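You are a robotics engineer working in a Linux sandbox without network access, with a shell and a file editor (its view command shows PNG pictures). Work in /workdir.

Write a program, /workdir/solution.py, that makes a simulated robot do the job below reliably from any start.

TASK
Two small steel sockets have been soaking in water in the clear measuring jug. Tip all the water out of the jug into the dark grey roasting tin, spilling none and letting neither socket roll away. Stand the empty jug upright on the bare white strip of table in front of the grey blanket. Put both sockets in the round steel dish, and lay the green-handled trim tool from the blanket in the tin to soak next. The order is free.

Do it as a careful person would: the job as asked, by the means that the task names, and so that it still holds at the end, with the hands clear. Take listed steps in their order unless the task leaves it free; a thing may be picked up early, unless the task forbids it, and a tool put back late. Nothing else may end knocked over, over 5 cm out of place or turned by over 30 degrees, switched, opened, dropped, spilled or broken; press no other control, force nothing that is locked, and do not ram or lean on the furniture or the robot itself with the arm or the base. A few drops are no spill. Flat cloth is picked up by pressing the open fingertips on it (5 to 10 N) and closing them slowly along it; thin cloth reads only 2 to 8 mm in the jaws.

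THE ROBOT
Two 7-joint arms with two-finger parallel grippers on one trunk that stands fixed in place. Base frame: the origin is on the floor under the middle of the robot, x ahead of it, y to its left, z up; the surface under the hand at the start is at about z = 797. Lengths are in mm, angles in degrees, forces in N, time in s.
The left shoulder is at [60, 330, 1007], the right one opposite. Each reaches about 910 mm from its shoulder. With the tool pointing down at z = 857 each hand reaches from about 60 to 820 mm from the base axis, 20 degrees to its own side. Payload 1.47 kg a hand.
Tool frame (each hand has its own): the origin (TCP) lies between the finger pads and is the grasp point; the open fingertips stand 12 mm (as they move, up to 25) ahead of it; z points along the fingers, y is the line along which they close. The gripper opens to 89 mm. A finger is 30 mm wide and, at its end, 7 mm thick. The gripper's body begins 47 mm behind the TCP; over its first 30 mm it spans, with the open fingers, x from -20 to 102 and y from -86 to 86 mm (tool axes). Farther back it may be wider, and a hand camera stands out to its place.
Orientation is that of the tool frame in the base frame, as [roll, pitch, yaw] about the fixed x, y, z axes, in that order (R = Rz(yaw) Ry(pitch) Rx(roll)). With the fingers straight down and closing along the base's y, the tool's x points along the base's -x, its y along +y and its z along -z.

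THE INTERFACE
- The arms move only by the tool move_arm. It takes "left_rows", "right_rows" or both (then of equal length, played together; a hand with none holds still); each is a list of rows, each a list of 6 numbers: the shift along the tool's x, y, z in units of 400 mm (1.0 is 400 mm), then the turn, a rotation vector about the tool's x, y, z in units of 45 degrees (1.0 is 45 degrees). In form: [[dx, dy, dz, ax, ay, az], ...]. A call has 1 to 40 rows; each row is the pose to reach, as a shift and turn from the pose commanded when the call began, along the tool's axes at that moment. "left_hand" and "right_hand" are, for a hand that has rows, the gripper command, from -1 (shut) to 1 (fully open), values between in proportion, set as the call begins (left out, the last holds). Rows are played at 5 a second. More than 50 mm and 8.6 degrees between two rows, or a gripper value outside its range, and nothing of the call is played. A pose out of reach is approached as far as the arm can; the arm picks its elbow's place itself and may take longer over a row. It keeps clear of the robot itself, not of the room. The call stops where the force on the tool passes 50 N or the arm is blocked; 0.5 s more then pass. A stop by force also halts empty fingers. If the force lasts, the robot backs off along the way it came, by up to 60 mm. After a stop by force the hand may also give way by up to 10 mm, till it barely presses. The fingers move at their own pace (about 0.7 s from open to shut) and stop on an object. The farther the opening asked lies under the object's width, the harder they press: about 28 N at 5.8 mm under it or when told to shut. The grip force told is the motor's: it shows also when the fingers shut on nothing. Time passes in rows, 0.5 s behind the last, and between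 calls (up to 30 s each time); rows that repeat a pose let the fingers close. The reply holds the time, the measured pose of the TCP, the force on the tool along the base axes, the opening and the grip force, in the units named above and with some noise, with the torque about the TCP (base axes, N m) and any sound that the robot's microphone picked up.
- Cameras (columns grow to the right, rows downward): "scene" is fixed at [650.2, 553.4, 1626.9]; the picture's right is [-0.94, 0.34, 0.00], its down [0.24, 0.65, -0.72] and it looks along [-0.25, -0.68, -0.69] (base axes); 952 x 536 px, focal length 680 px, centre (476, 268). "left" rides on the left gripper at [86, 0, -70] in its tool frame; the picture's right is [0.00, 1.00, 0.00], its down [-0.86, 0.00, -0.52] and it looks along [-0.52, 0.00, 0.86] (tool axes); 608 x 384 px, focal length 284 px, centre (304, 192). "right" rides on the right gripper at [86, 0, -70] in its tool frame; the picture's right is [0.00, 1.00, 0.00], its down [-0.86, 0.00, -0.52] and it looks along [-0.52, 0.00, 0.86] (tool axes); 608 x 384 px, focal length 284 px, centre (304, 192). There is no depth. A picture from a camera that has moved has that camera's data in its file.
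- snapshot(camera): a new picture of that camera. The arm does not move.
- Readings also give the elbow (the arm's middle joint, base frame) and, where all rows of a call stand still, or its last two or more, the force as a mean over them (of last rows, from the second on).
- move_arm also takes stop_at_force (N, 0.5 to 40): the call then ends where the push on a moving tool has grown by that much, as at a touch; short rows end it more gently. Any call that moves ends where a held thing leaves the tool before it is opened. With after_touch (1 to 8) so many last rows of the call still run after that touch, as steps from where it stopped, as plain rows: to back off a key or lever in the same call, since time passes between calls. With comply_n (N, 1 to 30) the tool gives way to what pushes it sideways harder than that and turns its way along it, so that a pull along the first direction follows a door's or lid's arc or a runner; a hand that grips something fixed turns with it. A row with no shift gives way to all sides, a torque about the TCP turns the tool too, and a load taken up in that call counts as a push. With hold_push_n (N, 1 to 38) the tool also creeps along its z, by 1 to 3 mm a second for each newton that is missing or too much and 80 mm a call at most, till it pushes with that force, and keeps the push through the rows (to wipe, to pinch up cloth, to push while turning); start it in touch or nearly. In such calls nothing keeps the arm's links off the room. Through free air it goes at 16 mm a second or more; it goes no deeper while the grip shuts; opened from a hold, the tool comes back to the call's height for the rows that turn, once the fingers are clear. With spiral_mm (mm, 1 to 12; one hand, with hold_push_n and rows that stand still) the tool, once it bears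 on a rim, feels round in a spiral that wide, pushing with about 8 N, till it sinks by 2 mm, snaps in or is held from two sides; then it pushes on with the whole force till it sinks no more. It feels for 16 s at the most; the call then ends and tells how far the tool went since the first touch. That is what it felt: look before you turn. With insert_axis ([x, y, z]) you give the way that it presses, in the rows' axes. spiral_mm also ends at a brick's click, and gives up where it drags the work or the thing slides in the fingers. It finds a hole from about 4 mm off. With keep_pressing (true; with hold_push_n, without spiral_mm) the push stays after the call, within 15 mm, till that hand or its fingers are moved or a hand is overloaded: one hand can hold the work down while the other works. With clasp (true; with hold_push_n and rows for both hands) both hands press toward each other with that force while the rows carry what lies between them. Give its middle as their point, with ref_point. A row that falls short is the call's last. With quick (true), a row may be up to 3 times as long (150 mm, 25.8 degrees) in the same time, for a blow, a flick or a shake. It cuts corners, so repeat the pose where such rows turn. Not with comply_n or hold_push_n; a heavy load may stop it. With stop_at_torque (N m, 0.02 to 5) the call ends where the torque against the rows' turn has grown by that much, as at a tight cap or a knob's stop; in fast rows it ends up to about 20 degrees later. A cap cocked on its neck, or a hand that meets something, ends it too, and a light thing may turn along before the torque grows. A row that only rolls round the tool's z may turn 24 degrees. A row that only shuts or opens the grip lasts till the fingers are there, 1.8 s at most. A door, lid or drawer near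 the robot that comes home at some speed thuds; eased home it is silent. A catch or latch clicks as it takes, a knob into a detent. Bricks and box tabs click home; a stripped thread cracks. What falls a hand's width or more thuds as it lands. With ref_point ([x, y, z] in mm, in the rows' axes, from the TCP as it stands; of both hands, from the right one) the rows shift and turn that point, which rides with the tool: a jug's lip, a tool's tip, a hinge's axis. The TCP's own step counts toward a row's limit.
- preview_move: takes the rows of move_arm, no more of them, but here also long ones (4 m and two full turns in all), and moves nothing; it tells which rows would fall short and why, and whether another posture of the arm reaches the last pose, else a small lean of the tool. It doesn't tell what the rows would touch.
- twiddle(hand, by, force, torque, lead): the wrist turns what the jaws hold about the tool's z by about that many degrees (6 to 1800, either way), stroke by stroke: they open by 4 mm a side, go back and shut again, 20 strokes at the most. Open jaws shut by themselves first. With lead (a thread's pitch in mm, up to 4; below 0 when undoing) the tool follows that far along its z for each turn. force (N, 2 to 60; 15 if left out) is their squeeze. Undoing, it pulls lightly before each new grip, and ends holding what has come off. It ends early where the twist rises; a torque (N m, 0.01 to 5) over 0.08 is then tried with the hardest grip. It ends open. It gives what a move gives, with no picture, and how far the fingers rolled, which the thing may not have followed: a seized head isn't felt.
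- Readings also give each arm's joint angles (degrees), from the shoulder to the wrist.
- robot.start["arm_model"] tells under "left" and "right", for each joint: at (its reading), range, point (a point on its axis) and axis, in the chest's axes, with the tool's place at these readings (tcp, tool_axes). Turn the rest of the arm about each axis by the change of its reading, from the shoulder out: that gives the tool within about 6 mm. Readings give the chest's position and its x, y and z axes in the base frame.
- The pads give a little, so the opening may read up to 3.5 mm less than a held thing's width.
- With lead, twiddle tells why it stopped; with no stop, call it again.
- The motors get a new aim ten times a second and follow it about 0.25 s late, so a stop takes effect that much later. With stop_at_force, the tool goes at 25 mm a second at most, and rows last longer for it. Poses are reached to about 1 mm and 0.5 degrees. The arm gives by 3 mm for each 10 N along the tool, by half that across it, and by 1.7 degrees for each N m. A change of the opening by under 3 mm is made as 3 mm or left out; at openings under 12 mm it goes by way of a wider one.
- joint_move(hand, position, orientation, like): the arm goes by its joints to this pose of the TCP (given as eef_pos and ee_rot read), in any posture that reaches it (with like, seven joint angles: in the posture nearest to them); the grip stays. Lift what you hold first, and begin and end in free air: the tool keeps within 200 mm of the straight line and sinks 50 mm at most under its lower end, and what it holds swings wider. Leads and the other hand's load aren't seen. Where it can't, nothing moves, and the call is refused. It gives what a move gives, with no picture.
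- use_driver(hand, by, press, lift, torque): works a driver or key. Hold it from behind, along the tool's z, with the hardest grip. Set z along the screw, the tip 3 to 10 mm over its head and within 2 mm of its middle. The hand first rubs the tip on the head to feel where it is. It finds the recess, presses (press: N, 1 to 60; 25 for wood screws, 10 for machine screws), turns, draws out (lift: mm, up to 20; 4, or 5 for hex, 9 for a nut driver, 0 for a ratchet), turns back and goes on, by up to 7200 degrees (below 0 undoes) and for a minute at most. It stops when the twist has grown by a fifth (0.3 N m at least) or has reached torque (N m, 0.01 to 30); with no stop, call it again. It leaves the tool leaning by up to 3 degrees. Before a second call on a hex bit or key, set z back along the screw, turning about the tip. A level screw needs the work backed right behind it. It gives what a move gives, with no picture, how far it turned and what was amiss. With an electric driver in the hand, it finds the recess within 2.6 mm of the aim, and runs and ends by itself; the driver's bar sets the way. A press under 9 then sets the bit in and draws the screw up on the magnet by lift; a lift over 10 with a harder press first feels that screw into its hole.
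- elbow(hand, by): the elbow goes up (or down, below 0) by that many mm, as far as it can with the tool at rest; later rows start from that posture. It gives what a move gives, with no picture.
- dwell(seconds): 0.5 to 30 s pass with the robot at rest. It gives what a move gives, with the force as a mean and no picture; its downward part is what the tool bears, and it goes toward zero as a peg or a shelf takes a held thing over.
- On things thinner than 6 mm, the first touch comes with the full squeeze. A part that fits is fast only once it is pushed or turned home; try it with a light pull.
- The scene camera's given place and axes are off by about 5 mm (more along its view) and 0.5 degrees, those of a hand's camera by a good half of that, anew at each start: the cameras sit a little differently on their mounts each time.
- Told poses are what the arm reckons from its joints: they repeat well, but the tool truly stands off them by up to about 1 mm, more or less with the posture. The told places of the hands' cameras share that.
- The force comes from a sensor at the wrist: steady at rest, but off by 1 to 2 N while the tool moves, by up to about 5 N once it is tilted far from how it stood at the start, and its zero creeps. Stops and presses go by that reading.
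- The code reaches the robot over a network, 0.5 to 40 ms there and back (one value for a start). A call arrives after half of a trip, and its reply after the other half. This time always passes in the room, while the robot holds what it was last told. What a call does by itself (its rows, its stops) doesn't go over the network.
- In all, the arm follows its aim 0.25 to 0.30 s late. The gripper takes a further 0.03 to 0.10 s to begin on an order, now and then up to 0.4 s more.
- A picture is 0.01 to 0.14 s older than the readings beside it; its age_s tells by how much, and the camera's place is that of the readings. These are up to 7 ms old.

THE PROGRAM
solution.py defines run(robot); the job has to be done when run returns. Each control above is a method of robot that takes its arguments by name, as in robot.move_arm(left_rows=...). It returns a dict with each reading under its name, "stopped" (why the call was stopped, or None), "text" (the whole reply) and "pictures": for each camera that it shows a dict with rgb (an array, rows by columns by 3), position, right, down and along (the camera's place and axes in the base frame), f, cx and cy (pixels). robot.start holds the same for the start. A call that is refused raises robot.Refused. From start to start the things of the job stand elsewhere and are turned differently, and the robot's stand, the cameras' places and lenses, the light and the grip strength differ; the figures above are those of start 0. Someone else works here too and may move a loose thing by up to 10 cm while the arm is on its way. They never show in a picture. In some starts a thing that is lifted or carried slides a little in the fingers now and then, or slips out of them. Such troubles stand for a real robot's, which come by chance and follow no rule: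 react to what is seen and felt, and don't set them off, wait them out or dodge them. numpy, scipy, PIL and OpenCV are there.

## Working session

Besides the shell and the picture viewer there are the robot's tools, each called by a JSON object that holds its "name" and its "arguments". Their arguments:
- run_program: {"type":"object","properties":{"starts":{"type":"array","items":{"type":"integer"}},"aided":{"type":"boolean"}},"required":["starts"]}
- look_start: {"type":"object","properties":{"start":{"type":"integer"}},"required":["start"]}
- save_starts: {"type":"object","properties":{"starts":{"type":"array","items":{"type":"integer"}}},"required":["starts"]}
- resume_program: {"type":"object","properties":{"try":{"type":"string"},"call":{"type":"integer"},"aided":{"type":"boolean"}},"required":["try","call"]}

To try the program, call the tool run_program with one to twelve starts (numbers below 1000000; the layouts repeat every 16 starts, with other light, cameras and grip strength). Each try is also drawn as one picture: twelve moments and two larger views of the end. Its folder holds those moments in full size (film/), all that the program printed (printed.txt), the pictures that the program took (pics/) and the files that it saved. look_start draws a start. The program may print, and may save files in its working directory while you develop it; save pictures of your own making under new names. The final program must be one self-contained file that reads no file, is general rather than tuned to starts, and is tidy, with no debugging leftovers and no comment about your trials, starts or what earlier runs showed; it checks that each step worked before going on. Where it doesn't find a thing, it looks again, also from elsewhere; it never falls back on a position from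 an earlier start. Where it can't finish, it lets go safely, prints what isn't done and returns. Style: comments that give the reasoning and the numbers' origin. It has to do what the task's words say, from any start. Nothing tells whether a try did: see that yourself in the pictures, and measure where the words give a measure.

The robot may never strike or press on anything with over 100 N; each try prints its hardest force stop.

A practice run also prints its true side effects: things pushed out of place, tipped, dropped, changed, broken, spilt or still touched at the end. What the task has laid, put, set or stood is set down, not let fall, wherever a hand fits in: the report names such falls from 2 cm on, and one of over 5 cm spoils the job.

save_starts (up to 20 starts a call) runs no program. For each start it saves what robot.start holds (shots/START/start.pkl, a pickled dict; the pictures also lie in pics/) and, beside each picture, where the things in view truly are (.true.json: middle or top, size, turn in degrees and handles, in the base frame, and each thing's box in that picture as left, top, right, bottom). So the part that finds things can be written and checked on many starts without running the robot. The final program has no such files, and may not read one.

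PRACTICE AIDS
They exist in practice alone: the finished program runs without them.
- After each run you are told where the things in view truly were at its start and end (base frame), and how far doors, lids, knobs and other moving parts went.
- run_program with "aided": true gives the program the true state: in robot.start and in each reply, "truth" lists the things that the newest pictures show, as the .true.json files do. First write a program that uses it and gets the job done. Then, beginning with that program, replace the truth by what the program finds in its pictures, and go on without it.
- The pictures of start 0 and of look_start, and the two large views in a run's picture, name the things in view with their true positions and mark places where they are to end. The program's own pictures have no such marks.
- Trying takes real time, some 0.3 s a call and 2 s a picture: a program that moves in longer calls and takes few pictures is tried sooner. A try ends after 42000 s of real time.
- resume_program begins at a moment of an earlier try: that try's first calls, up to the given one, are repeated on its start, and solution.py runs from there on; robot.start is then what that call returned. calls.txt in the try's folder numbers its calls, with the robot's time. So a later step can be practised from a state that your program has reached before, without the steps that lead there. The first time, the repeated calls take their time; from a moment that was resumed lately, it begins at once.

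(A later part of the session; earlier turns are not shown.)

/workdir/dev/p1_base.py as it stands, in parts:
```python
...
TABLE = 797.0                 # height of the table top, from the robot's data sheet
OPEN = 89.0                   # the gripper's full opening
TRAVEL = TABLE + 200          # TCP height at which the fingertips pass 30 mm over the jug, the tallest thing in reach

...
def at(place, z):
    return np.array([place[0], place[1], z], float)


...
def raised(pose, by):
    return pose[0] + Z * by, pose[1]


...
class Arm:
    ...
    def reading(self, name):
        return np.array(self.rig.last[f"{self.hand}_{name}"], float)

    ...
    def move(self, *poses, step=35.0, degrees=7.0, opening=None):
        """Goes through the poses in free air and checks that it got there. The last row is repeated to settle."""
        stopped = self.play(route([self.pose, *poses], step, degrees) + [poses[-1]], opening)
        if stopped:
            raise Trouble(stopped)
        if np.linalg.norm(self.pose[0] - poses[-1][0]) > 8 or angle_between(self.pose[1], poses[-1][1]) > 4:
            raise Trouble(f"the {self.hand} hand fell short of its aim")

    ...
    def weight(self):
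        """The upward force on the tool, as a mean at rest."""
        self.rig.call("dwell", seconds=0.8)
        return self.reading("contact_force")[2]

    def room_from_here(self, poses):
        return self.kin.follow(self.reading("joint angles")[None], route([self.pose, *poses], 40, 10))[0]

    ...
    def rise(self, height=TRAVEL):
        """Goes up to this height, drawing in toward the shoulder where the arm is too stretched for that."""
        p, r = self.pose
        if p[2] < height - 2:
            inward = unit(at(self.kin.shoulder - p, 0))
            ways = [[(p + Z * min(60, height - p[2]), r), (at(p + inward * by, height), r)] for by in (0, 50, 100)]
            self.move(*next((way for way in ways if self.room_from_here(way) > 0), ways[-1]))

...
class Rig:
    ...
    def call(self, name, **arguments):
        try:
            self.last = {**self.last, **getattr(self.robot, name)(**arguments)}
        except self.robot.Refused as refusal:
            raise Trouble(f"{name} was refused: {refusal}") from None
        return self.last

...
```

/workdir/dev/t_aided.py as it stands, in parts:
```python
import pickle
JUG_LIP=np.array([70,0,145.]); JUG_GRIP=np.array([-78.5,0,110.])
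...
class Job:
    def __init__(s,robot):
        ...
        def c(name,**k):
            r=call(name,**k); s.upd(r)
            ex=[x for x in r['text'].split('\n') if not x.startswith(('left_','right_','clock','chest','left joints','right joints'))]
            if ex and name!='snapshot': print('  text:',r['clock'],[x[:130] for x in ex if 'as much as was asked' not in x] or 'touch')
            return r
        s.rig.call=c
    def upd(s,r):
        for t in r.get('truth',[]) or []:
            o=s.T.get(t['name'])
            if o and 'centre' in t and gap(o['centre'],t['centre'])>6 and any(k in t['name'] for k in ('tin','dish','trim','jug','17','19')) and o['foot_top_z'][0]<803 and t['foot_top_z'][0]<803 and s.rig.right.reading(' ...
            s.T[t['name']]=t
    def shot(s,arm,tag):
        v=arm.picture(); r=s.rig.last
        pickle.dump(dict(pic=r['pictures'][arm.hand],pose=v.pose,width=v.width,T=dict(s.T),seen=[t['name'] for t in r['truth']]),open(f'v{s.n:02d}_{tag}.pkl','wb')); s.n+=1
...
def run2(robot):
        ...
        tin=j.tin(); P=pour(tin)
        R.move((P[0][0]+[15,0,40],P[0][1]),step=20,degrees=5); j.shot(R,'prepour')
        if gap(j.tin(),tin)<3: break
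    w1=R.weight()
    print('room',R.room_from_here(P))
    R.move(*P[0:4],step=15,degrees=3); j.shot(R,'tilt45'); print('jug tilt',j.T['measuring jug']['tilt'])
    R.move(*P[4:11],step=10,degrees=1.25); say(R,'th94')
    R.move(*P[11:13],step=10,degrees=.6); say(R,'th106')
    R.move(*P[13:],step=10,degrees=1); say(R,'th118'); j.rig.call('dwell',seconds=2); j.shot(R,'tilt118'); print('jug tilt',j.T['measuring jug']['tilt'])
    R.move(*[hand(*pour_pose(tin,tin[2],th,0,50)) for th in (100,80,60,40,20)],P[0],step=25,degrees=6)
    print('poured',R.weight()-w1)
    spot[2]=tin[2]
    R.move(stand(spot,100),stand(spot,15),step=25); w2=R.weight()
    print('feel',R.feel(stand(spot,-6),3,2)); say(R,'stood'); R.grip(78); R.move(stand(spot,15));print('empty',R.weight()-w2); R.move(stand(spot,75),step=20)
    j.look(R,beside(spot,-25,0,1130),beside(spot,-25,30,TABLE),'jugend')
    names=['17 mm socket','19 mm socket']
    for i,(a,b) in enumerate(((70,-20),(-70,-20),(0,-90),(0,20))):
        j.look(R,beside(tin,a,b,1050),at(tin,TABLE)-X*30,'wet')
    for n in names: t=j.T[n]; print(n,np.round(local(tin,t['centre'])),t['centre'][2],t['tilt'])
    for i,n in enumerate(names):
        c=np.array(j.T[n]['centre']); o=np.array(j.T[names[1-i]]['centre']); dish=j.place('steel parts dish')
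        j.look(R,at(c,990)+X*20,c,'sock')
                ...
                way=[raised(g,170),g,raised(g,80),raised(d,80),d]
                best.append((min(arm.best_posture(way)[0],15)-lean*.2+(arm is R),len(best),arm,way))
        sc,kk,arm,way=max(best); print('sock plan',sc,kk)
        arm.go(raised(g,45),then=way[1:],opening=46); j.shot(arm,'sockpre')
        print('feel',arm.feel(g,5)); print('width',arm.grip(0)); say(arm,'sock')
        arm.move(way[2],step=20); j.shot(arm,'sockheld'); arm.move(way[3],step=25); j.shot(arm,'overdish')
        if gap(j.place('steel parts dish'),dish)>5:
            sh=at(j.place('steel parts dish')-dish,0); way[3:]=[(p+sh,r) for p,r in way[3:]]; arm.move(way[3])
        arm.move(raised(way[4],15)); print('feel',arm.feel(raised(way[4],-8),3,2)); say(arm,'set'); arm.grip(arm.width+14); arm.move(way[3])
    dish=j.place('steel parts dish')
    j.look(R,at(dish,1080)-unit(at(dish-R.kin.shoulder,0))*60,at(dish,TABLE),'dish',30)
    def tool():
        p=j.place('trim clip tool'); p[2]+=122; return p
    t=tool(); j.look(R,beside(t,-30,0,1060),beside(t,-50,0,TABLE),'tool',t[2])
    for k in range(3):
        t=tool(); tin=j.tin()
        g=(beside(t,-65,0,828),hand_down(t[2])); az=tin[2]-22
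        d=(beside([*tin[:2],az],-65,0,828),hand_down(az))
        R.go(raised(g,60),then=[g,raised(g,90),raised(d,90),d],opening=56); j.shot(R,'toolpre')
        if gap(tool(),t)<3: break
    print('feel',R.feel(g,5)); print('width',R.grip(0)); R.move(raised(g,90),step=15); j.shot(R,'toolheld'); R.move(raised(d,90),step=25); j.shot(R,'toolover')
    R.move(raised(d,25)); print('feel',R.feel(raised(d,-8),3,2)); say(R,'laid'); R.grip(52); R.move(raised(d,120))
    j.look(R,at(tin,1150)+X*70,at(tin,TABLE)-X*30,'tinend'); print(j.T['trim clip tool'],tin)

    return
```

{"name": "run_program", "arguments": {"starts": [16,18], "aided": true}}

```text
start 16: the program ran to its end; ended at 195 s after 114 calls; force stops 0; side effects: none; picture: runs/008_start16/film.png
truly, at the start (base frame, mm): measuring jug middle [450.0, 155.0, 869.0], turned -90.0 degrees; roasting tin middle [365.0, -187.0, 822.0], turned -62.0 degrees; bare table strip top [375.0, -250.0, 797.0], turned -90.0 degrees; 17 mm socket middle [470.0, 150.0, 815.0], turned -90.0 degrees; steel parts dish middle [640.0, -20.0, 821.0], turned -90.0 degrees; trim clip tool middle [686.0, -202.0, 813.0], turned -90.0 degrees
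truly, at the end (base frame, mm): measuring jug middle [383.0, -521.0, 869.0], turned -62.0 degrees; roasting tin middle [365.0, -187.0, 822.0], turned -62.0 degrees; bare table strip top [375.0, -250.0, 797.0], turned -90.0 degrees; 17 mm socket middle [620.0, -18.0, 824.0], turned 94.0 degrees; steel parts dish middle [640.0, -20.0, 821.0], turned -90.0 degrees; 19 mm socket middle [650.0, -38.0, 828.0], turned 120.0 degrees; trim clip tool middle [365.0, -186.0, 814.0], turned -25.0 degrees; flashlight middle [706.0, -148.0, 817.0], turned -58.0 degrees
truly, parts that move: lockout tail cap turns from 0 (shut) to 90 (open) degrees: 0 at the start, 0 to 0 on the way, 0 at the end; near left captive bolt slides from 0 (shut) to 10 (open) mm: -0 at the start, -0 to -0 on the way, -0 at the end; far left captive bolt slides from 0 (shut) to 10 (open) mm: -0 at the start, -0 to -0 on the way, -0 at the end; swivel drive turns from -10 (shut) to 115 (open) degrees: 0 at the start, 0 to 0 on the way, 0 at the end; pliers handle turns from 0 (shut) to 22 (open) degrees: -0 at the start, -0 to -0 on the way, -0 at the end; near second captive bolt slides from 0 (shut) to 10 (open) mm: -0 at the start, -0 to -0 on the way, -0 at the end; near third captive bolt slides from 0 (shut) to 10 (open) mm: -0 at the start, -0 to -0 on the way, -0 at the end; flashlight button slides from 0 (shut) to 2 (open) mm: -0 at the start, -0 to -0 on the way, -0 at the end
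pre 29.7 right [450.6  93.  977.1] F [-0.1  0.   0.4] T [-0.01 -0.01  0.  ] w 78.1 0.1 q [48. 18. -2. 93.  3. 67. 45.]
feel False
width 49.9
full 3.6999999999999997
lift 39.8 right [449.3  92.8 986.5] F [-0.1  0.1 -3.4] T [-0.27  0.    0.  ] w 49.9 25.0 q [47. 18. -1. 92.  3. 68. 46.]
jug tilt 0
room 38.095027674039244
jug tilt 45
th94 60.0 right [ 371.5 -199.8  980.2] F [ 0.9  0.1 -1.2] T [ 0.21  0.16 -0.16] w 49.9 24.4 q [ 36.  13.  29. 133. -62. 114.  64.]
th106 65.0 right [ 373.  -202.9  964.5] F [ 1.1 -0.4  0. ] T [ 0.25  0.15 -0.15] w 49.9 24.1 q [ 40.  25.  25. 131. -65. 124.  71.]
th118 68.4 right [ 358.8 -174.5  997.3] F [ 1.4 -0.3  0.6] T [ 0.32  0.16 -0.19] w 49.9 24.3 q [ 45.  31.  23. 126. -66. 137.  71.]
jug tilt 118
poured 2.0
  text: 85.8 touch
feel True
stood 85.8 right [ 412.5 -576.6  906.7] F [0.  0.  0.3] T [-0.05  0.01  0.01] w 49.9 24.3 q [ 25.  -2. -61. 128.   0.  56. -63.]
empty 1.5
17 mm socket [34. 13.] 811.0 90
19 mm socket [90. 39.] 815.0 180
clear 12.0 0
sock plan 16.0 0
feel False
width 24.0
sock 122.0 right [ 338.3 -162.3  827.6] F [0.  0.1 0.6] T [ 0.   -0.01 -0.01] w 24.0 25.3 q [ 70. -17. -41. 156. -18.  38.  44.]
  text: 129.8 touch
feel True
set 129.8 right [620.3 -20.5 841.6] F [-0.3 -0.2  0.7] T [0.04 0.   0.  ] w 24.0 24.6 q [ 54.  47. -37.  79.  29.  64.  14.]
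clear 3.438130466107265 -60
sock plan 16.0 0
feel False
width 22.7
sock 148.2 right [ 288.  -125.8  828.3] F [ 0.2 -0.1  0.3] T [-0.02  0.04  0.  ] w 22.7 24.7 q [ 65. -19. -25. 160. -13.  38. 112.]
  text: 156.3 touch
feel True
set 156.3 right [650.2 -37.5 842. ] F [0.3 0.1 0.6] T [-0.03  0.01 -0.01] w 22.7 24.9 q [ 44.  48. -28.  72.  23.  65.  74.]
feel False
width 33.9
  text: 186.8 touch
feel True
laid 186.8 right [ 372.3 -251.5  833. ] F [ 0.   0.1 -1.1] T [-0.02  0.   -0.01] w 33.9 24.7 q [ 50. -19. -39. 157. -18.  39. -69.]
{'name': 'trim clip tool', 'centre': [365.0, -186.0, 814.0], 'size': [146.0, 222.0, 30.0], 'yaw': -25.0, 'tilt': 2, 'foot_top_z': [795.0, 833.0]} [ 365. -187.  118.]

start 18: the program ran to its end; ended at 167 s after 93 calls; force stops 0; side effects: none; picture: runs/008_start18/film.png
truly, at the start (base frame, mm): measuring jug middle [500.0, 255.0, 869.0], turned -90.0 degrees; roasting tin middle [486.0, -90.0, 822.0], turned -93.0 degrees; bare table strip top [425.0, -150.0, 797.0], turned -90.0 degrees; 17 mm socket middle [520.0, 250.0, 815.0], turned -90.0 degrees; steel parts dish middle [690.0, 80.0, 821.0], turned -90.0 degrees; trim clip tool middle [736.0, -102.0, 813.0], turned -90.0 degrees
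truly, at the end (base frame, mm): measuring jug middle [423.0, -425.0, 869.0], turned -93.0 degrees; roasting tin middle [486.0, -90.0, 822.0], turned -93.0 degrees; bare table strip top [425.0, -150.0, 797.0], turned -90.0 degrees; 17 mm socket middle [673.0, 69.0, 824.0], turned -151.0 degrees; steel parts dish middle [690.0, 80.0, 821.0], turned -90.0 degrees; 19 mm socket middle [711.0, 79.0, 825.0], turned 180.0 degrees; trim clip tool middle [736.0, -102.0, 813.0], turned -90.0 degrees; flashlight button middle [741.0, -57.0, 834.0], slid to -0.0 (shut 0.0, open 2.0); flashlight middle [756.0, -48.0, 817.0], turned -58.0 degrees; lockout tail cap middle [823.0, -5.0, 813.0], turned to 0.0 degrees (shut 0.0, open 90.0); 13 mm hex socket middle [807.0, -117.0, 813.0], turned 110.0 degrees; wire brush middle [825.0, 310.0, 817.0], turned -86.0 degrees; E6 star socket middle [901.0, -72.0, 809.0], turned 99.0 degrees; star-drive screw middle [803.0, -162.0, 806.0], turned -152.0 degrees; star-drive screw middle [792.0, -179.0, 806.0], turned -163.0 degrees; rusty hex screw middle [799.0, -189.0, 806.0], turned -172.0 degrees
truly, parts that move: near left captive bolt slides from 0 (shut) to 10 (open) mm: -0 at the start, -0 to -0 on the way, -0 at the end; pliers handle turns from 0 (shut) to 22 (open) degrees: -0 at the start, -0 to -0 on the way, -0 at the end; lockout tail cap turns from 0 (shut) to 90 (open) degrees: 0 at the start, 0 to 0 on the way, 0 at the end; far left captive bolt slides from 0 (shut) to 10 (open) mm: -0 at the start, -0 to -0 on the way, -0 at the end; swivel drive turns from -10 (shut) to 115 (open) degrees: 0 at the start, 0 to 0 on the way, 0 at the end; flashlight button slides from 0 (shut) to 2 (open) mm: -0 at the start, -0 to -0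 on the way, -0 at the end
pre 26.2 right [499.4 193.  977.4] F [ 0.1  0.4 -0.3] T [-0.05  0.01 -0.01] w 78.0 0.1 q [ 33.  50.  37.  48. -27.  85.  60.]
feel False
width 49.9
full 3.4000000000000004
lift 36.0 right [499.2 193.4 986.7] F [ 0.3  0.2 -3.7] T [-0.27  0.05 -0.01] w 49.9 20.2 q [ 35.  51.  35.  44. -25.  88.  58.]
jug tilt 0
room 22.790250593175614
jug tilt 45
th94 56.4 right [ 485.2 -104.3  980.2] F [-0.8  0.9 -2. ] T [0.15 0.   0.11] w 49.9 19.8 q [ 38.  59.  25.  61. -71. 146.  48.]
th106 61.3 right [ 485.6 -107.6  964.8] F [-1.4  0.8 -1.6] T [0.14 0.06 0.2 ] w 49.9 19.2 q [ 40.  65.  22.  60. -78. 150.  45.]
th118 64.8 right [486.1 -75.8 997. ] F [-1.2  0.8 -1.9] T [0.12 0.08 0.17] w 49.9 19.5 q [ 48.  71.  12.  54. -90. 154.  27.]
jug tilt 118
poured 1.8
  text: 80.5 touch
feel True
stood 80.5 right [ 420.4 -487.9  922.1] F [0.1 0.  0.5] T [-0.06  0.    0.  ] w 49.3 19.0 q [-27. -10.   2. 135.   4.  56. -25.]
empty -1.6
17 mm socket [58. 24.] 811.0 90
19 mm socket [75.  4.] 812.0 76
clear 7.005514779151943 30
sock plan 15.0 3
feel False
width 28.1
sock 120.5 left [464.5 -31.  827.8] F [0.1 0.2 0.1] T [-0.04  0.02  0.  ] w 28.1 19.6 q [ 38.  24.   4. 110.  -2.  47.  73.]
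  text: 127.5 touch
feel True
set 127.5 left [672.7  69.7 840.8] F [0.4 0.1 0.5] T [-0.03  0.02 -0.01] w 28.1 20.1 q [24. 46. -1. 70.  0. 64. 53.]
clear 12.0 0
sock plan 15.0 3
feel False
width 28.1
sock 156.7 left [486.3 -15.2 828.9] F [0.  0.3 0.3] T [-0.02  0.    0.  ] w 28.1 20.4 q [ 26.  25.  15. 108.  -8.  47.  45.]
  text: 163.5 touch
feel True
set 163.5 left [709.9  79.5 841.6] F [0.2 0.1 0.7] T [0. 0. 0.] w 28.1 19.5 q [17. 56.  9. 54. -8. 71. 24.]
  text: 167.3 ['left hand out of reach, approached as far as the arm can: row 2 (row 2: the arm is stretched; short by 17.0 mm and 0.0 degrees)']
EXC lution.py", line 308, in clear_for
    (self.left if arm is self.right else self.right).park()
    ~~~~~~~~~~~~~~~~~~~~~~~~~~~~~~~~~~~~~~~~~~~~~~~~~~~~~^^
  File "solution.py", line 279, in park
    self.rise()
    ~~~~~~~~~^^
  File "solution.py", line 245, in rise
    self.move(*next((way for way in ways if self.room_from_here(way) > 0), ways[-1]))
    ~~~~~~~~~^^^^^^^^^^^^^^^^^^^^^^^^^^^^^^^^^^^^^^^^^^^^^^^^^^^^^^^^^^^^^^^^^^^^^^^^
  File "solution.py", line 211, in move
    raise Trouble(f"the {self.hand} hand fell short of its aim")
<run_path>.Trouble: the left hand fell short of its aim
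```

```bash
cd /workdir/dev; python3 - <<'E'
s=open('p1_base.py').read()
s=s.replace("""            ways = [[(p + Z * min(60, height - p[2]), r), (at(p + inward * by, height), r)] for by in (0, 50, 100)]
            self.move(*next((way for way in ways if self.room_from_here(way) > 0), ways[-1]))""",
"""            ways = [[(at(p, max(p[2], LOW)), r), (at(p + inward * by, height), r)] for by in (0, 40, 80, 120, -40)]
            self.move(*max(ways, key=lambda way: min(self.room_from_here(way), self.ROOM)))""")
s=s.replace("TRAVEL = TABLE","LOW = TABLE + 105             # TCP height at which the fingertips pass 30 mm over the tin and the dish\nTRAVEL = TABLE")
open('p1_base.py','w').write(s)
s=open('t_aided.py').read()
s=s.replace("import pickle","import pickle,builtins\nLOG=open('log.txt','w')\ndef print(*a): builtins.print(*a,file=LOG,flush=True)")
s=s.replace("            r=call(name,**k); s.upd(r)\n","""            r=call(name,**k); s.upd(r)
            for arm in (s.rig.right,s.rig.left):
                if arm.reading('grip_force')>8:
                    p,Rr=arm.pose
                    c=[t for t in r.get('truth',[]) if any(k in t['name'] for k in (('jug',) if arm.width>44 else ('trim','17','19'))) ]
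                    if c:
                        t=min(c,key=lambda t:np.linalg.norm(np.array(t['centre'])-p)); d=Rr.T@(np.array(t['centre'])-p)
                        if 'handles' in t: d=np.r_[d,Rr.T@(np.array(t['handles'][0])-p)]
                        o=s.inh.get(t['name'])
                        if o is None or np.abs(o-d).max()>2.5: print('  INHAND',r['clock'],t['name'],d.round(),'tilt',t['tilt'],'tcp',p.round(),'w',arm.width); s.inh[t['name']]=d
""")
s=s.replace("s.n=0;","s.n=0; s.inh={};")
s=s.replace("stand(spot,15),step=25); w2","stand(spot,35),step=25); w2").replace("R.move(stand(spot,15));","R.move(stand(spot,35));")
s=s.replace("j.shot(R,'tilt118');","")
s=s.replace("print('poured',R.weight()-w1)","print('poured',R.weight()-w1); j.shot(R,'poured')")
s=s.replace("arm.move(raised(way[4],15)); print","arm.move(raised(way[4],30)); print")
s=s.replace("R.move(raised(d,25))","R.move(raised(d,45))")
open('t_aided.py','w').write(s)
E
cat p1_base.py p2_view.py t_aided.py > ../solution.py
```

```text
(no output)
```

{"name": "run_program", "arguments": {"starts": [18,17,19,20,21,22,23,24], "aided": true}}

```text
start 18: the program ran to its end; ended at 213 s after 114 calls; force stops 0; side effects: none; picture: runs/009_start18/film.png
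truly, at the start (base frame, mm): measuring jug middle [500.0, 255.0, 869.0], turned -90.0 degrees; roasting tin middle [486.0, -90.0, 822.0], turned -93.0 degrees; bare table strip top [425.0, -150.0, 797.0], turned -90.0 degrees; 17 mm socket middle [520.0, 250.0, 815.0], turned -90.0 degrees; steel parts dish middle [690.0, 80.0, 821.0], turned -90.0 degrees; trim clip tool middle [736.0, -102.0, 813.0], turned -90.0 degrees
truly, at the end (base frame, mm): measuring jug middle [423.0, -425.0, 869.0], turned -95.0 degrees; roasting tin middle [486.0, -90.0, 822.0], turned -93.0 degrees; bare table strip top [425.0, -150.0, 797.0], turned -90.0 degrees; 17 mm socket middle [670.0, 79.0, 828.0], turned 120.0 degrees; steel parts dish middle [690.0, 80.0, 821.0], turned -90.0 degrees; 19 mm socket middle [715.0, 77.0, 825.0], turned 90.0 degrees; trim clip tool middle [487.0, -91.0, 814.0], turned -57.0 degrees; flashlight button middle [741.0, -57.0, 834.0], slid to -0.0 (shut 0.0, open 2.0); flashlight middle [756.0, -48.0, 817.0], turned -58.0 degrees; hose pliers middle [772.0, -248.0, 805.0], turned -90.0 degrees; pliers handle middle [761.0, -266.0, 805.0], turned to -0.0 degrees (shut 0.0, open 22.0); lockout tail cap middle [823.0, -5.0, 813.0], turned to 0.0 degrees (shut 0.0, open 90.0)
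truly, parts that move: near left captive bolt slides from 0 (shut) to 10 (open) mm: -0 at the start, -0 to -0 on the way, -0 at the end; pliers handle turns from 0 (shut) to 22 (open) degrees: -0 at the start, -0 to -0 on the way, -0 at the end; flashlight button slides from 0 (shut) to 2 (open) mm: -0 at the start, -0 to -0 on the way, -0 at the end; lockout tail cap turns from 0 (shut) to 90 (open) degrees: 0 at the start, 0 to 0 on the way, 0 at the end; far left captive bolt slides from 0 (shut) to 10 (open) mm: -0 at the start, -0 to -0 on the way, -0 at the end; swivel drive turns from -10 (shut) to 115 (open) degrees: 0 at the start, 0 to 0 on the way, 0 at the end

start 17: the program ran to its end; ended at 134 s after 71 calls; force stops 0; side effects: none; picture: runs/009_start17/film.png
truly, at the start (base frame, mm): measuring jug middle [400.0, 155.0, 869.0], turned -90.0 degrees; roasting tin middle [352.0, -292.0, 822.0], turned -81.0 degrees; bare table strip top [325.0, -250.0, 797.0], turned -90.0 degrees; 17 mm socket middle [420.0, 150.0, 815.0], turned -90.0 degrees; steel parts dish middle [590.0, -20.0, 821.0], turned -90.0 degrees; trim clip tool middle [636.0, -202.0, 813.0], turned -90.0 degrees
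truly, at the end (base frame, mm): measuring jug middle [328.0, -627.0, 869.0], turned -79.0 degrees; roasting tin middle [352.0, -292.0, 822.0], turned -81.0 degrees; bare table strip top [325.0, -250.0, 797.0], turned -90.0 degrees; 17 mm socket middle [315.0, -263.0, 811.0], turned 18.0 degrees; steel parts dish middle [590.0, -20.0, 821.0], turned -90.0 degrees; 19 mm socket middle [340.0, -228.0, 815.0], turned 135.0 degrees; trim clip tool middle [636.0, -202.0, 813.0], turned -90.0 degrees; flashlight middle [656.0, -148.0, 817.0], turned -58.0 degrees; near left captive bolt middle [592.0, -477.0, 847.0], slid to -0.0 (shut 0.0, open 10.0); hose pliers middle [672.0, -348.0, 805.0], turned -90.0 degrees; pliers handle middle [661.0, -366.0, 805.0], turned to -0.0 degrees (shut 0.0, open 22.0); universal joint middle [655.0, -422.0, 807.0], turned 57.0 degrees; star-drive screw middle [692.0, -279.0, 806.0], turned -163.0 degrees; rusty hex screw middle [699.0, -289.0, 806.0], turned -172.0 degrees; star-drive screw middle [703.0, -262.0, 806.0], turned -152.0 degrees; 13 mm hex socket middle [707.0, -217.0, 813.0], turned 110.0 degrees
truly, parts that move: near left captive bolt slides from 0 (shut) to 10 (open) mm: -0 at the start, -0 to -0 on the way, -0 at the end; lockout tail cap turns from 0 (shut) to 90 (open) degrees: 0 at the start, 0 to 0 on the way, 0 at the end; flashlight button slides from 0 (shut) to 2 (open) mm: -0 at the start, -0 to -0 on the way, -0 at the end; pliers handle turns from 0 (shut) to 22 (open) degrees: -0 at the start, -0 to -0 on the way, -0 at the end; swivel drive turns from -10 (shut) to 115 (open) degrees: 0 at the start, 0 to 0 on the way, 0 at the end; far left captive bolt slides from 0 (shut) to 10 (open) mm: -0 at the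 start, -0 to -0 on the way, -0 at the end

start 19: the program ran to its end; ended at 204 s after 112 calls; force stops 0; side effects: none; picture: runs/009_start19/film.png
truly, at the start (base frame, mm): measuring jug middle [500.0, 205.0, 869.0], turned -90.0 degrees; roasting tin middle [393.0, -92.0, 822.0], turned 97.0 degrees; bare table strip top [425.0, -200.0, 797.0], turned -90.0 degrees; 17 mm socket middle [520.0, 200.0, 815.0], turned -90.0 degrees; steel parts dish middle [690.0, 30.0, 821.0], turned -90.0 degrees; trim clip tool middle [736.0, -152.0, 813.0], turned -90.0 degrees
truly, at the end (base frame, mm): measuring jug middle [427.0, -429.0, 869.0], turned -83.0 degrees; roasting tin middle [393.0, -92.0, 822.0], turned 97.0 degrees; bare table strip top [425.0, -200.0, 797.0], turned -90.0 degrees; 17 mm socket middle [672.0, 34.0, 824.0], turned -15.0 degrees; steel parts dish middle [690.0, 30.0, 821.0], turned -90.0 degrees; 19 mm socket middle [717.0, 34.0, 825.0], turned 80.0 degrees; trim clip tool middle [393.0, -92.0, 814.0], turned -47.0 degrees; flashlight middle [756.0, -98.0, 817.0], turned -58.0 degrees
truly, parts that move: lockout tail cap turns from 0 (shut) to 90 (open) degrees: 0 at the start, 0 to 0 on the way, 0 at the end; pliers handle turns from 0 (shut) to 22 (open) degrees: -0 at the start, -0 to -0 on the way, -0 at the end; near left captive bolt slides from 0 (shut) to 10 (open) mm: -0 at the start, -0 to -0 on the way, -0 at the end; far left captive bolt slides from 0 (shut) to 10 (open) mm: -0 at the start, -0 to -0 on the way, -0 at the end; swivel drive turns from -10 (shut) to 115 (open) degrees: 0 at the start, 0 to 0 on the way, 0 at the end; flashlight button slides from 0 (shut) to 2 (open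) mm: -0 at the start, -0 to -0 on the way, -0 at the end

start 20: the program ran to its end; ended at 215 s after 118 calls; force stops 0; side effects: none; picture: runs/009_start20/film.png
truly, at the start (base frame, mm): measuring jug middle [450.0, 255.0, 869.0], turned -90.0 degrees; roasting tin middle [321.0, -60.0, 822.0], turned -87.0 degrees; bare table strip top [375.0, -150.0, 797.0], turned -90.0 degrees; 17 mm socket middle [470.0, 250.0, 815.0], turned -90.0 degrees; steel parts dish middle [640.0, 80.0, 821.0], turned -90.0 degrees; trim clip tool middle [686.0, -102.0, 813.0], turned -90.0 degrees
truly, at the end (base frame, mm): measuring jug middle [374.0, -396.0, 869.0], turned -91.0 degrees; roasting tin middle [321.0, -60.0, 822.0], turned -87.0 degrees; bare table strip top [375.0, -150.0, 797.0], turned -90.0 degrees; 17 mm socket middle [623.0, 75.0, 824.0], turned -164.0 degrees; steel parts dish middle [640.0, 80.0, 821.0], turned -90.0 degrees; 19 mm socket middle [660.0, 81.0, 825.0], turned 180.0 degrees; trim clip tool middle [322.0, -60.0, 814.0], turned -50.0 degrees; flashlight button middle [691.0, -57.0, 834.0], slid to -0.0 (shut 0.0, open 2.0); flashlight middle [706.0, -48.0, 817.0], turned -57.0 degrees
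truly, parts that move: near left captive bolt slides from 0 (shut) to 10 (open) mm: -0 at the start, -0 to -0 on the way, -0 at the end; pliers handle turns from 0 (shut) to 22 (open) degrees: -0 at the start, -0 to -0 on the way, -0 at the end; far left captive bolt slides from 0 (shut) to 10 (open) mm: -0 at the start, -0 to -0 on the way, -0 at the end; swivel drive turns from -10 (shut) to 115 (open) degrees: 0 at the start, 0 to 0 on the way, 0 at the end; lockout tail cap turns from 0 (shut) to 90 (open) degrees: 0 at the start, 0 to 0 on the way, 0 at the end; flashlight button slides from 0 (shut) to 2 (open) mm: -0 at the start, -0 to -0 on the way, -0 at the end

start 21: the program ran to its end; ended at 220 s after 124 calls; force stops 0; side effects: none; picture: runs/009_start21/film.png
truly, at the start (base frame, mm): measuring jug middle [400.0, 205.0, 869.0], turned -90.0 degrees; roasting tin middle [299.0, -177.0, 822.0], turned -85.0 degrees; bare table strip top [325.0, -200.0, 797.0], turned -90.0 degrees; 17 mm socket middle [420.0, 200.0, 815.0], turned -90.0 degrees; steel parts dish middle [590.0, 30.0, 821.0], turned -90.0 degrees; trim clip tool middle [636.0, -152.0, 813.0], turned -90.0 degrees
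truly, at the end (base frame, mm): measuring jug middle [328.0, -513.0, 869.0], turned -84.0 degrees; roasting tin middle [299.0, -177.0, 822.0], turned -85.0 degrees; bare table strip top [325.0, -200.0, 797.0], turned -90.0 degrees; 17 mm socket middle [580.0, 12.0, 828.0], turned 60.0 degrees; steel parts dish middle [590.0, 30.0, 821.0], turned -90.0 degrees; 19 mm socket middle [608.0, 30.0, 825.0], turned -1.0 degrees; trim clip tool middle [300.0, -177.0, 814.0], turned -49.0 degrees; flashlight middle [656.0, -98.0, 817.0], turned -58.0 degrees; near left captive bolt middle [592.0, -427.0, 847.0], slid to -0.0 (shut 0.0, open 10.0); sponge middle [560.0, 480.0, 813.0]
truly, parts that move: near left captive bolt slides from 0 (shut) to 10 (open) mm: -0 at the start, -0 to -0 on the way, -0 at the end; pliers handle turns from 0 (shut) to 22 (open) degrees: -0 at the start, -0 to -0 on the way, -0 at the end; lockout tail cap turns from 0 (shut) to 90 (open) degrees: 0 at the start, 0 to 0 on the way, 0 at the end; flashlight button slides from 0 (shut) to 2 (open) mm: -0 at the start, -0 to -0 on the way, -0 at the end; swivel drive turns from -10 (shut) to 115 (open) degrees: 0 at the start, 0 to 0 on the way, 0 at the end; far left captive bolt slides from 0 (shut) to 10 (open) mm: -0 at the start, -0 to -0 on the way, -0 at the end; swivel block turns from -40 (shut) to 40 (open) degrees: -0 at the start, -0 to -0 on the way, -0 at the end

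start 22: the program ran to its end; ended at 220 s after 117 calls; force stops 0; side effects: none; picture: runs/009_start22/film.png
truly, at the start (base frame, mm): measuring jug middle [450.0, 155.0, 869.0], turned -90.0 degrees; roasting tin middle [314.0, -365.0, 822.0], turned -89.0 degrees; bare table strip top [375.0, -250.0, 797.0], turned -90.0 degrees; 17 mm socket middle [470.0, 150.0, 815.0], turned -90.0 degrees; steel parts dish middle [640.0, -20.0, 821.0], turned -90.0 degrees; trim clip tool middle [686.0, -202.0, 813.0], turned -90.0 degrees; near left captive bolt middle [642.0, -477.0, 847.0], slid to -0.0 (shut 0.0, open 10.0)
truly, at the end (base frame, mm): measuring jug middle [411.0, -794.0, 869.0], turned -88.0 degrees; roasting tin middle [314.0, -365.0, 822.0], turned -89.0 degrees; bare table strip top [375.0, -250.0, 797.0], turned -90.0 degrees; 17 mm socket middle [620.0, -20.0, 828.0], turned 60.0 degrees; steel parts dish middle [640.0, -20.0, 821.0], turned -90.0 degrees; 19 mm socket middle [649.0, -2.0, 825.0], turned 122.0 degrees; trim clip tool middle [315.0, -366.0, 814.0], turned -52.0 degrees; port gasket middle [681.0, -538.0, 869.0], turned -90.0 degrees
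truly, parts that move: near left captive bolt slides from 0 (shut) to 10 (open) mm: -0 at the start, -0 to -0 on the way, -0 at the end; lockout tail cap turns from 0 (shut) to 90 (open) degrees: 0 at the start, 0 to 0 on the way, 0 at the end; swivel drive turns from -10 (shut) to 115 (open) degrees: 0 at the start, 0 to 0 on the way, 0 at the end; pliers handle turns from 0 (shut) to 22 (open) degrees: -0 at the start, -0 to -0 on the way, -0 at the end; far left captive bolt slides from 0 (shut) to 10 (open) mm: -0 at the start, -0 to -0 on the way, -0 at the end; flashlight button slides from 0 (shut) to 2 (open) mm: -0 at the start, -0 to -0 on the way, -0 at the end; swivel block turns from -40 (shut) to 40 (open) degrees: -0 at the start, -0 to -0 on the way, -0 at the end

start 23: the program ran to its end; ended at 205 s after 112 calls; force stops 0; side effects: none; picture: runs/009_start23/film.png
truly, at the start (base frame, mm): measuring jug middle [500.0, 205.0, 869.0], turned -90.0 degrees; roasting tin middle [404.0, -127.0, 822.0], turned -64.0 degrees; bare table strip top [425.0, -200.0, 797.0], turned -90.0 degrees; 17 mm socket middle [520.0, 200.0, 815.0], turned -90.0 degrees; steel parts dish middle [690.0, 30.0, 821.0], turned -90.0 degrees; trim clip tool middle [736.0, -152.0, 813.0], turned -90.0 degrees
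truly, at the end (base frame, mm): measuring jug middle [432.0, -462.0, 869.0], turned -63.0 degrees; roasting tin middle [404.0, -127.0, 822.0], turned -64.0 degrees; bare table strip top [425.0, -200.0, 797.0], turned -90.0 degrees; 17 mm socket middle [671.0, 19.0, 824.0], turned -150.0 degrees; steel parts dish middle [690.0, 30.0, 821.0], turned -90.0 degrees; 19 mm socket middle [713.0, 30.0, 825.0], turned 47.0 degrees; trim clip tool middle [404.0, -127.0, 814.0], turned -27.0 degrees; flashlight button middle [741.0, -107.0, 834.0], slid to -0.0 (shut 0.0, open 2.0); flashlight middle [756.0, -98.0, 817.0], turned -58.0 degrees
truly, parts that move: lockout tail cap turns from 0 (shut) to 90 (open) degrees: 0 at the start, 0 to 0 on the way, 0 at the end; pliers handle turns from 0 (shut) to 22 (open) degrees: -0 at the start, -0 to -0 on the way, -0 at the end; flashlight button slides from 0 (shut) to 2 (open) mm: -0 at the start, -0 to -0 on the way, -0 at the end; near left captive bolt slides from 0 (shut) to 10 (open) mm: -0 at the start, -0 to -0 on the way, -0 at the end; far left captive bolt slides from 0 (shut) to 10 (open) mm: -0 at the start, -0 to -0 on the way, -0 at the end; swivel drive turns from -10 (shut) to 115 (open) degrees: 0 at the start, 0 to 0 on the way, 0 at the end; swivel block turns from -40 (shut) to 40 (open) degrees: -0 at the start, -0 to -0 on the way, -0 at the end

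start 24: the program ran to its end; ended at 212 s after 117 calls; force stops 0; side effects: none; picture: runs/009_start24/film.png
truly, at the start (base frame, mm): measuring jug middle [500.0, 205.0, 869.0], turned -90.0 degrees; roasting tin middle [375.0, -297.0, 822.0], turned 84.0 degrees; bare table strip top [425.0, -200.0, 797.0], turned -90.0 degrees; 17 mm socket middle [520.0, 200.0, 815.0], turned -90.0 degrees; steel parts dish middle [690.0, 30.0, 821.0], turned -90.0 degrees; trim clip tool middle [736.0, -152.0, 813.0], turned -90.0 degrees
truly, at the end (base frame, mm): measuring jug middle [423.0, -632.0, 869.0], turned -91.0 degrees; roasting tin middle [375.0, -297.0, 822.0], turned 84.0 degrees; bare table strip top [425.0, -200.0, 797.0], turned -90.0 degrees; 17 mm socket middle [684.0, 47.0, 824.0], turned -154.0 degrees; steel parts dish middle [690.0, 30.0, 821.0], turned -90.0 degrees; 19 mm socket middle [713.0, 31.0, 825.0], turned 147.0 degrees; trim clip tool middle [375.0, -297.0, 814.0], turned -60.0 degrees; near left captive bolt middle [692.0, -427.0, 847.0], slid to -0.0 (shut 0.0, open 10.0); port gasket middle [731.0, -488.0, 869.0], turned -90.0 degrees
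truly, parts that move: lockout tail cap turns from 0 (shut) to 90 (open) degrees: 0 at the start, 0 to 0 on the way, 0 at the end; pliers handle turns from 0 (shut) to 22 (open) degrees: -0 at the start, -0 to -0 on the way, -0 at the end; near left captive bolt slides from 0 (shut) to 10 (open) mm: -0 at the start, -0 to -0 on the way, -0 at the end; swivel drive turns from -10 (shut) to 115 (open) degrees: 0 at the start, 0 to 0 on the way, 0 at the end; far left captive bolt slides from 0 (shut) to 10 (open) mm: -0 at the start, -0 to -0 on the way, -0 at the end; flashlight button slides from 0 (shut) to 2 (open) mm: -0 at the start, -0 to -0 on the way, -0 at the end; swivel block turns from -40 (shut) to 40 (open) degrees: -0 at the start, -0 to -0 on the way, -0 at the end
```

```bash
cd /workdir/runs; for s in 17 18 19 20 21 22 23 24; do echo "== $s"; grep -E "INHAND|MOVED|EXC|Trouble|text|^full|socket \[" 009_start$s/log.txt | grep -v "touch$" | sed 's/measuring //; s/  INHAND//; s/ \+/ /g; s/\. / /g' | cut -c1-150; done
```

```text
== 17
 35.2 jug [ -1 -60 42 -1 20 29.] tilt 0 tcp [401 94 907.] w 49.9
full 3.2
 64.9 jug [ 1 -60 40 5 20 30.] tilt 105 tcp [ 354 -310 964.] w 49.7
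17 mm socket [36 0.] 811.0 90
19 mm socket [65 2.] 815.0 180
 132.5 17 mm socket [-1 1 17.] tilt 89 tcp [ 346 -257 828.] w 23.9
 134.0 19 mm socket [-30 -3 93.] tilt 180 tcp [ 345 -258 908.] w 0.0
 text: 134.0 ['stopped in row 5 (right hand): the held thing left the tool; the commanded pose is now the measured one']
EXC Traceback (most recent call last):
 raise Trouble(stopped)
<run_path>.Trouble: stopped in row 5 (right hand): the held thing left the tool; the commanded pose is now the measured one
== 18
 32.9 jug [ -1 -60 42 -1 20 30.] tilt 0 tcp [501 194 908.] w 49.9
 34.8 jug [ -0 -59 49 -1 20 36.] tilt 1 tcp [499 193 987.] w 49.6
full 3.0999999999999996
 81.7 jug [ -2 -60 66 -5 20 54.] tilt 0 tcp [ 422 -489 932.] w 48.7
17 mm socket [ 66 -21.] 815.0 180
19 mm socket [6 9.] 812.0 90
 122.5 17 mm socket [-1 1 13.] tilt 179 tcp [511 -24 828.] w 21.2
 159.3 19 mm socket [ 3 0 16.] tilt 90 tcp [477 -84 828.] w 26.4
 194.7 trim clip tool [65 0 14.] tilt 2 tcp [ 681 -136 828.] w 33.9
 199.3 trim clip tool [65 0 18.] tilt 3 tcp [ 459 -150 918.] w 33.9
 206.0 trim clip tool [65 1 15.] tilt 2 tcp [ 459 -150 829.] w 33.9
== 19
 33.0 jug [ -1 -59 41 -1 20 29.] tilt 0 tcp [501 143 907.] w 50.0
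full 3.9
17 mm socket [26 11.] 811.0 90
19 mm socket [67 45.] 812.0 90
 124.2 17 mm socket [ 1 -0 16.] tilt 89 tcp [379 -68 828.] w 28.3
 129.2 17 mm socket [ 1 0 22.] tilt 90 tcp [670 36 910.] w 27.9
 155.4 19 mm socket [-1 -2 15.] tilt 89 tcp [341 -31 827.] w 28.9
 184.4 trim clip tool [65 -0 16.] tilt 2 tcp [ 681 -187 828.] w 34.0
 189.7 trim clip tool [64 -0 26.] tilt 9 tcp [ 377 -155 917.] w 34.0
 196.2 trim clip tool [66 -0 15.] tilt 2 tcp [ 376 -154 830.] w 34.0
== 20
 35.3 jug [ -1 -60 40 -0 20 29.] tilt 0 tcp [450 193 907.] w 50.0
full 3.8
 75.7 jug [ -3 -59 44 -9 20 33.] tilt 0 tcp [ 326 -164 985.] w 49.3
17 mm socket [33 20.] 811.0 90
19 mm socket [39 -7.] 812.0 90
 124.0 17 mm socket [ 2 0 16.] tilt 90 tcp [300 -27 828.] w 28.6
 157.5 19 mm socket [ 1 1 17.] tilt 90 tcp [326 -21 828.] w 34.3
 194.2 trim clip tool [65 0 15.] tilt 2 tcp [ 631 -136 828.] w 34.0
== 21
 36.9 jug [ -0 -60 41 0 21 28.] tilt 0 tcp [400 144 906.] w 50.0
full 3.6999999999999997
 51.6 jug [ 1 -59 47 2 21 34.] tilt 46 tcp [ 306 -261 988.] w 49.7
17 mm socket [76 -5.] 815.0 0
19 mm socket [24 9.] 812.0 90
 136.8 17 mm socket [-2 -0 13.] tilt 0 tcp [ 297 -101 828.] w 20.9
 142.0 17 mm socket [-1 -1 18.] tilt 1 tcp [580 12 910.] w 20.9
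 164.0 19 mm socket [-2 0 15.] tilt 90 tcp [ 289 -154 828.] w 28.4
 200.5 trim clip tool [66 0 16.] tilt 2 tcp [ 580 -186 829.] w 33.8
 205.9 trim clip tool [66 1 22.] tilt 5 tcp [ 280 -239 917.] w 34.6
== 22
 34.6 jug [ 0 -59 42 0 20 29.] tilt 0 tcp [450 94 907.] w 50.0
 36.5 jug [ -0 -58 52 -0 21 37.] tilt 2 tcp [450 93 987.] w 50.4
full 3.0
 76.7 jug [ 0 -60 54 3 20 43.] tilt 1 tcp [ 315 -469 985.] w 49.1
 MOVED 93.0 jug [375.0, -701.0, 869.0] [388.0, -734.0, 869.0] -87.0 -87.0
 MOVED 94.9 jug [388.0, -734.0, 869.0] [411.0, -794.0, 869.0] -87.0 -88.0
17 mm socket [ 43 -61.] 815.0 180
19 mm socket [78 20.] 812.0 76
 129.1 17 mm socket [-0 -0 13.] tilt 180 tcp [ 374 -321 828.] w 20.8
 163.4 19 mm socket [ 1 -1 16.] tilt 75 tcp [ 293 -287 828.] w 33.6
 200.3 trim clip tool [65 1 15.] tilt 2 tcp [ 631 -236 828.] w 34.0
 206.3 trim clip tool [64 1 20.] tilt 5 tcp [ 290 -424 917.] w 34.0
== 23
 33.4 jug [ 0 -59 40 0 20 28.] tilt 0 tcp [500 144 907.] w 50.0
full 3.1
 41.3 jug [ 0 -59 47 1 20 34.] tilt 1 tcp [ 466 -220 1023.] w 49.6
17 mm socket [ 48 -31.] 811.0 90
19 mm socket [43 -5.] 812.0 90
 124.8 17 mm socket [-1 -0 17.] tilt 90 tcp [411 -70 828.] w 27.9
 156.5 19 mm socket [-0 2 16.] tilt 89 tcp [389 -85 828.] w 34.4
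 185.5 trim clip tool [64 -0 16.] tilt 2 tcp [ 682 -186 828.] w 34.0
== 24
 35.5 jug [ -0 -60 42 -0 20 29.] tilt 0 tcp [500 144 907.] w 49.9
full 3.4
 51.0 jug [ 1 -60 47 5 20 33.] tilt 46 tcp [ 367 -382 989.] w 49.7
 59.6 jug [ 1 -60 47 8 19 35.] tilt 91 tcp [ 373 -303 971.] w 49.1
 77.2 jug [ 1 -61 50 8 19 40.] tilt 3 tcp [ 364 -400 985.] w 48.9
17 mm socket [13 8.] 811.0 80
19 mm socket [42 27.] 812.0 90
 130.4 17 mm socket [ 1 0 15.] tilt 75 tcp [ 368 -283 828.] w 21.3
 158.8 19 mm socket [-0 1 16.] tilt 90 tcp [ 353 -252 828.] w 34.3
 191.4 trim clip tool [65 0 15.] tilt 2 tcp [ 681 -186 828.] w 34.1
 197.7 trim clip tool [65 -1 18.] tilt 4 tcp [ 343 -354 918.] w 34.1
 204.3 trim clip tool [65 -1 15.] tilt 2 tcp [ 345 -354 829.] w 34.1
```

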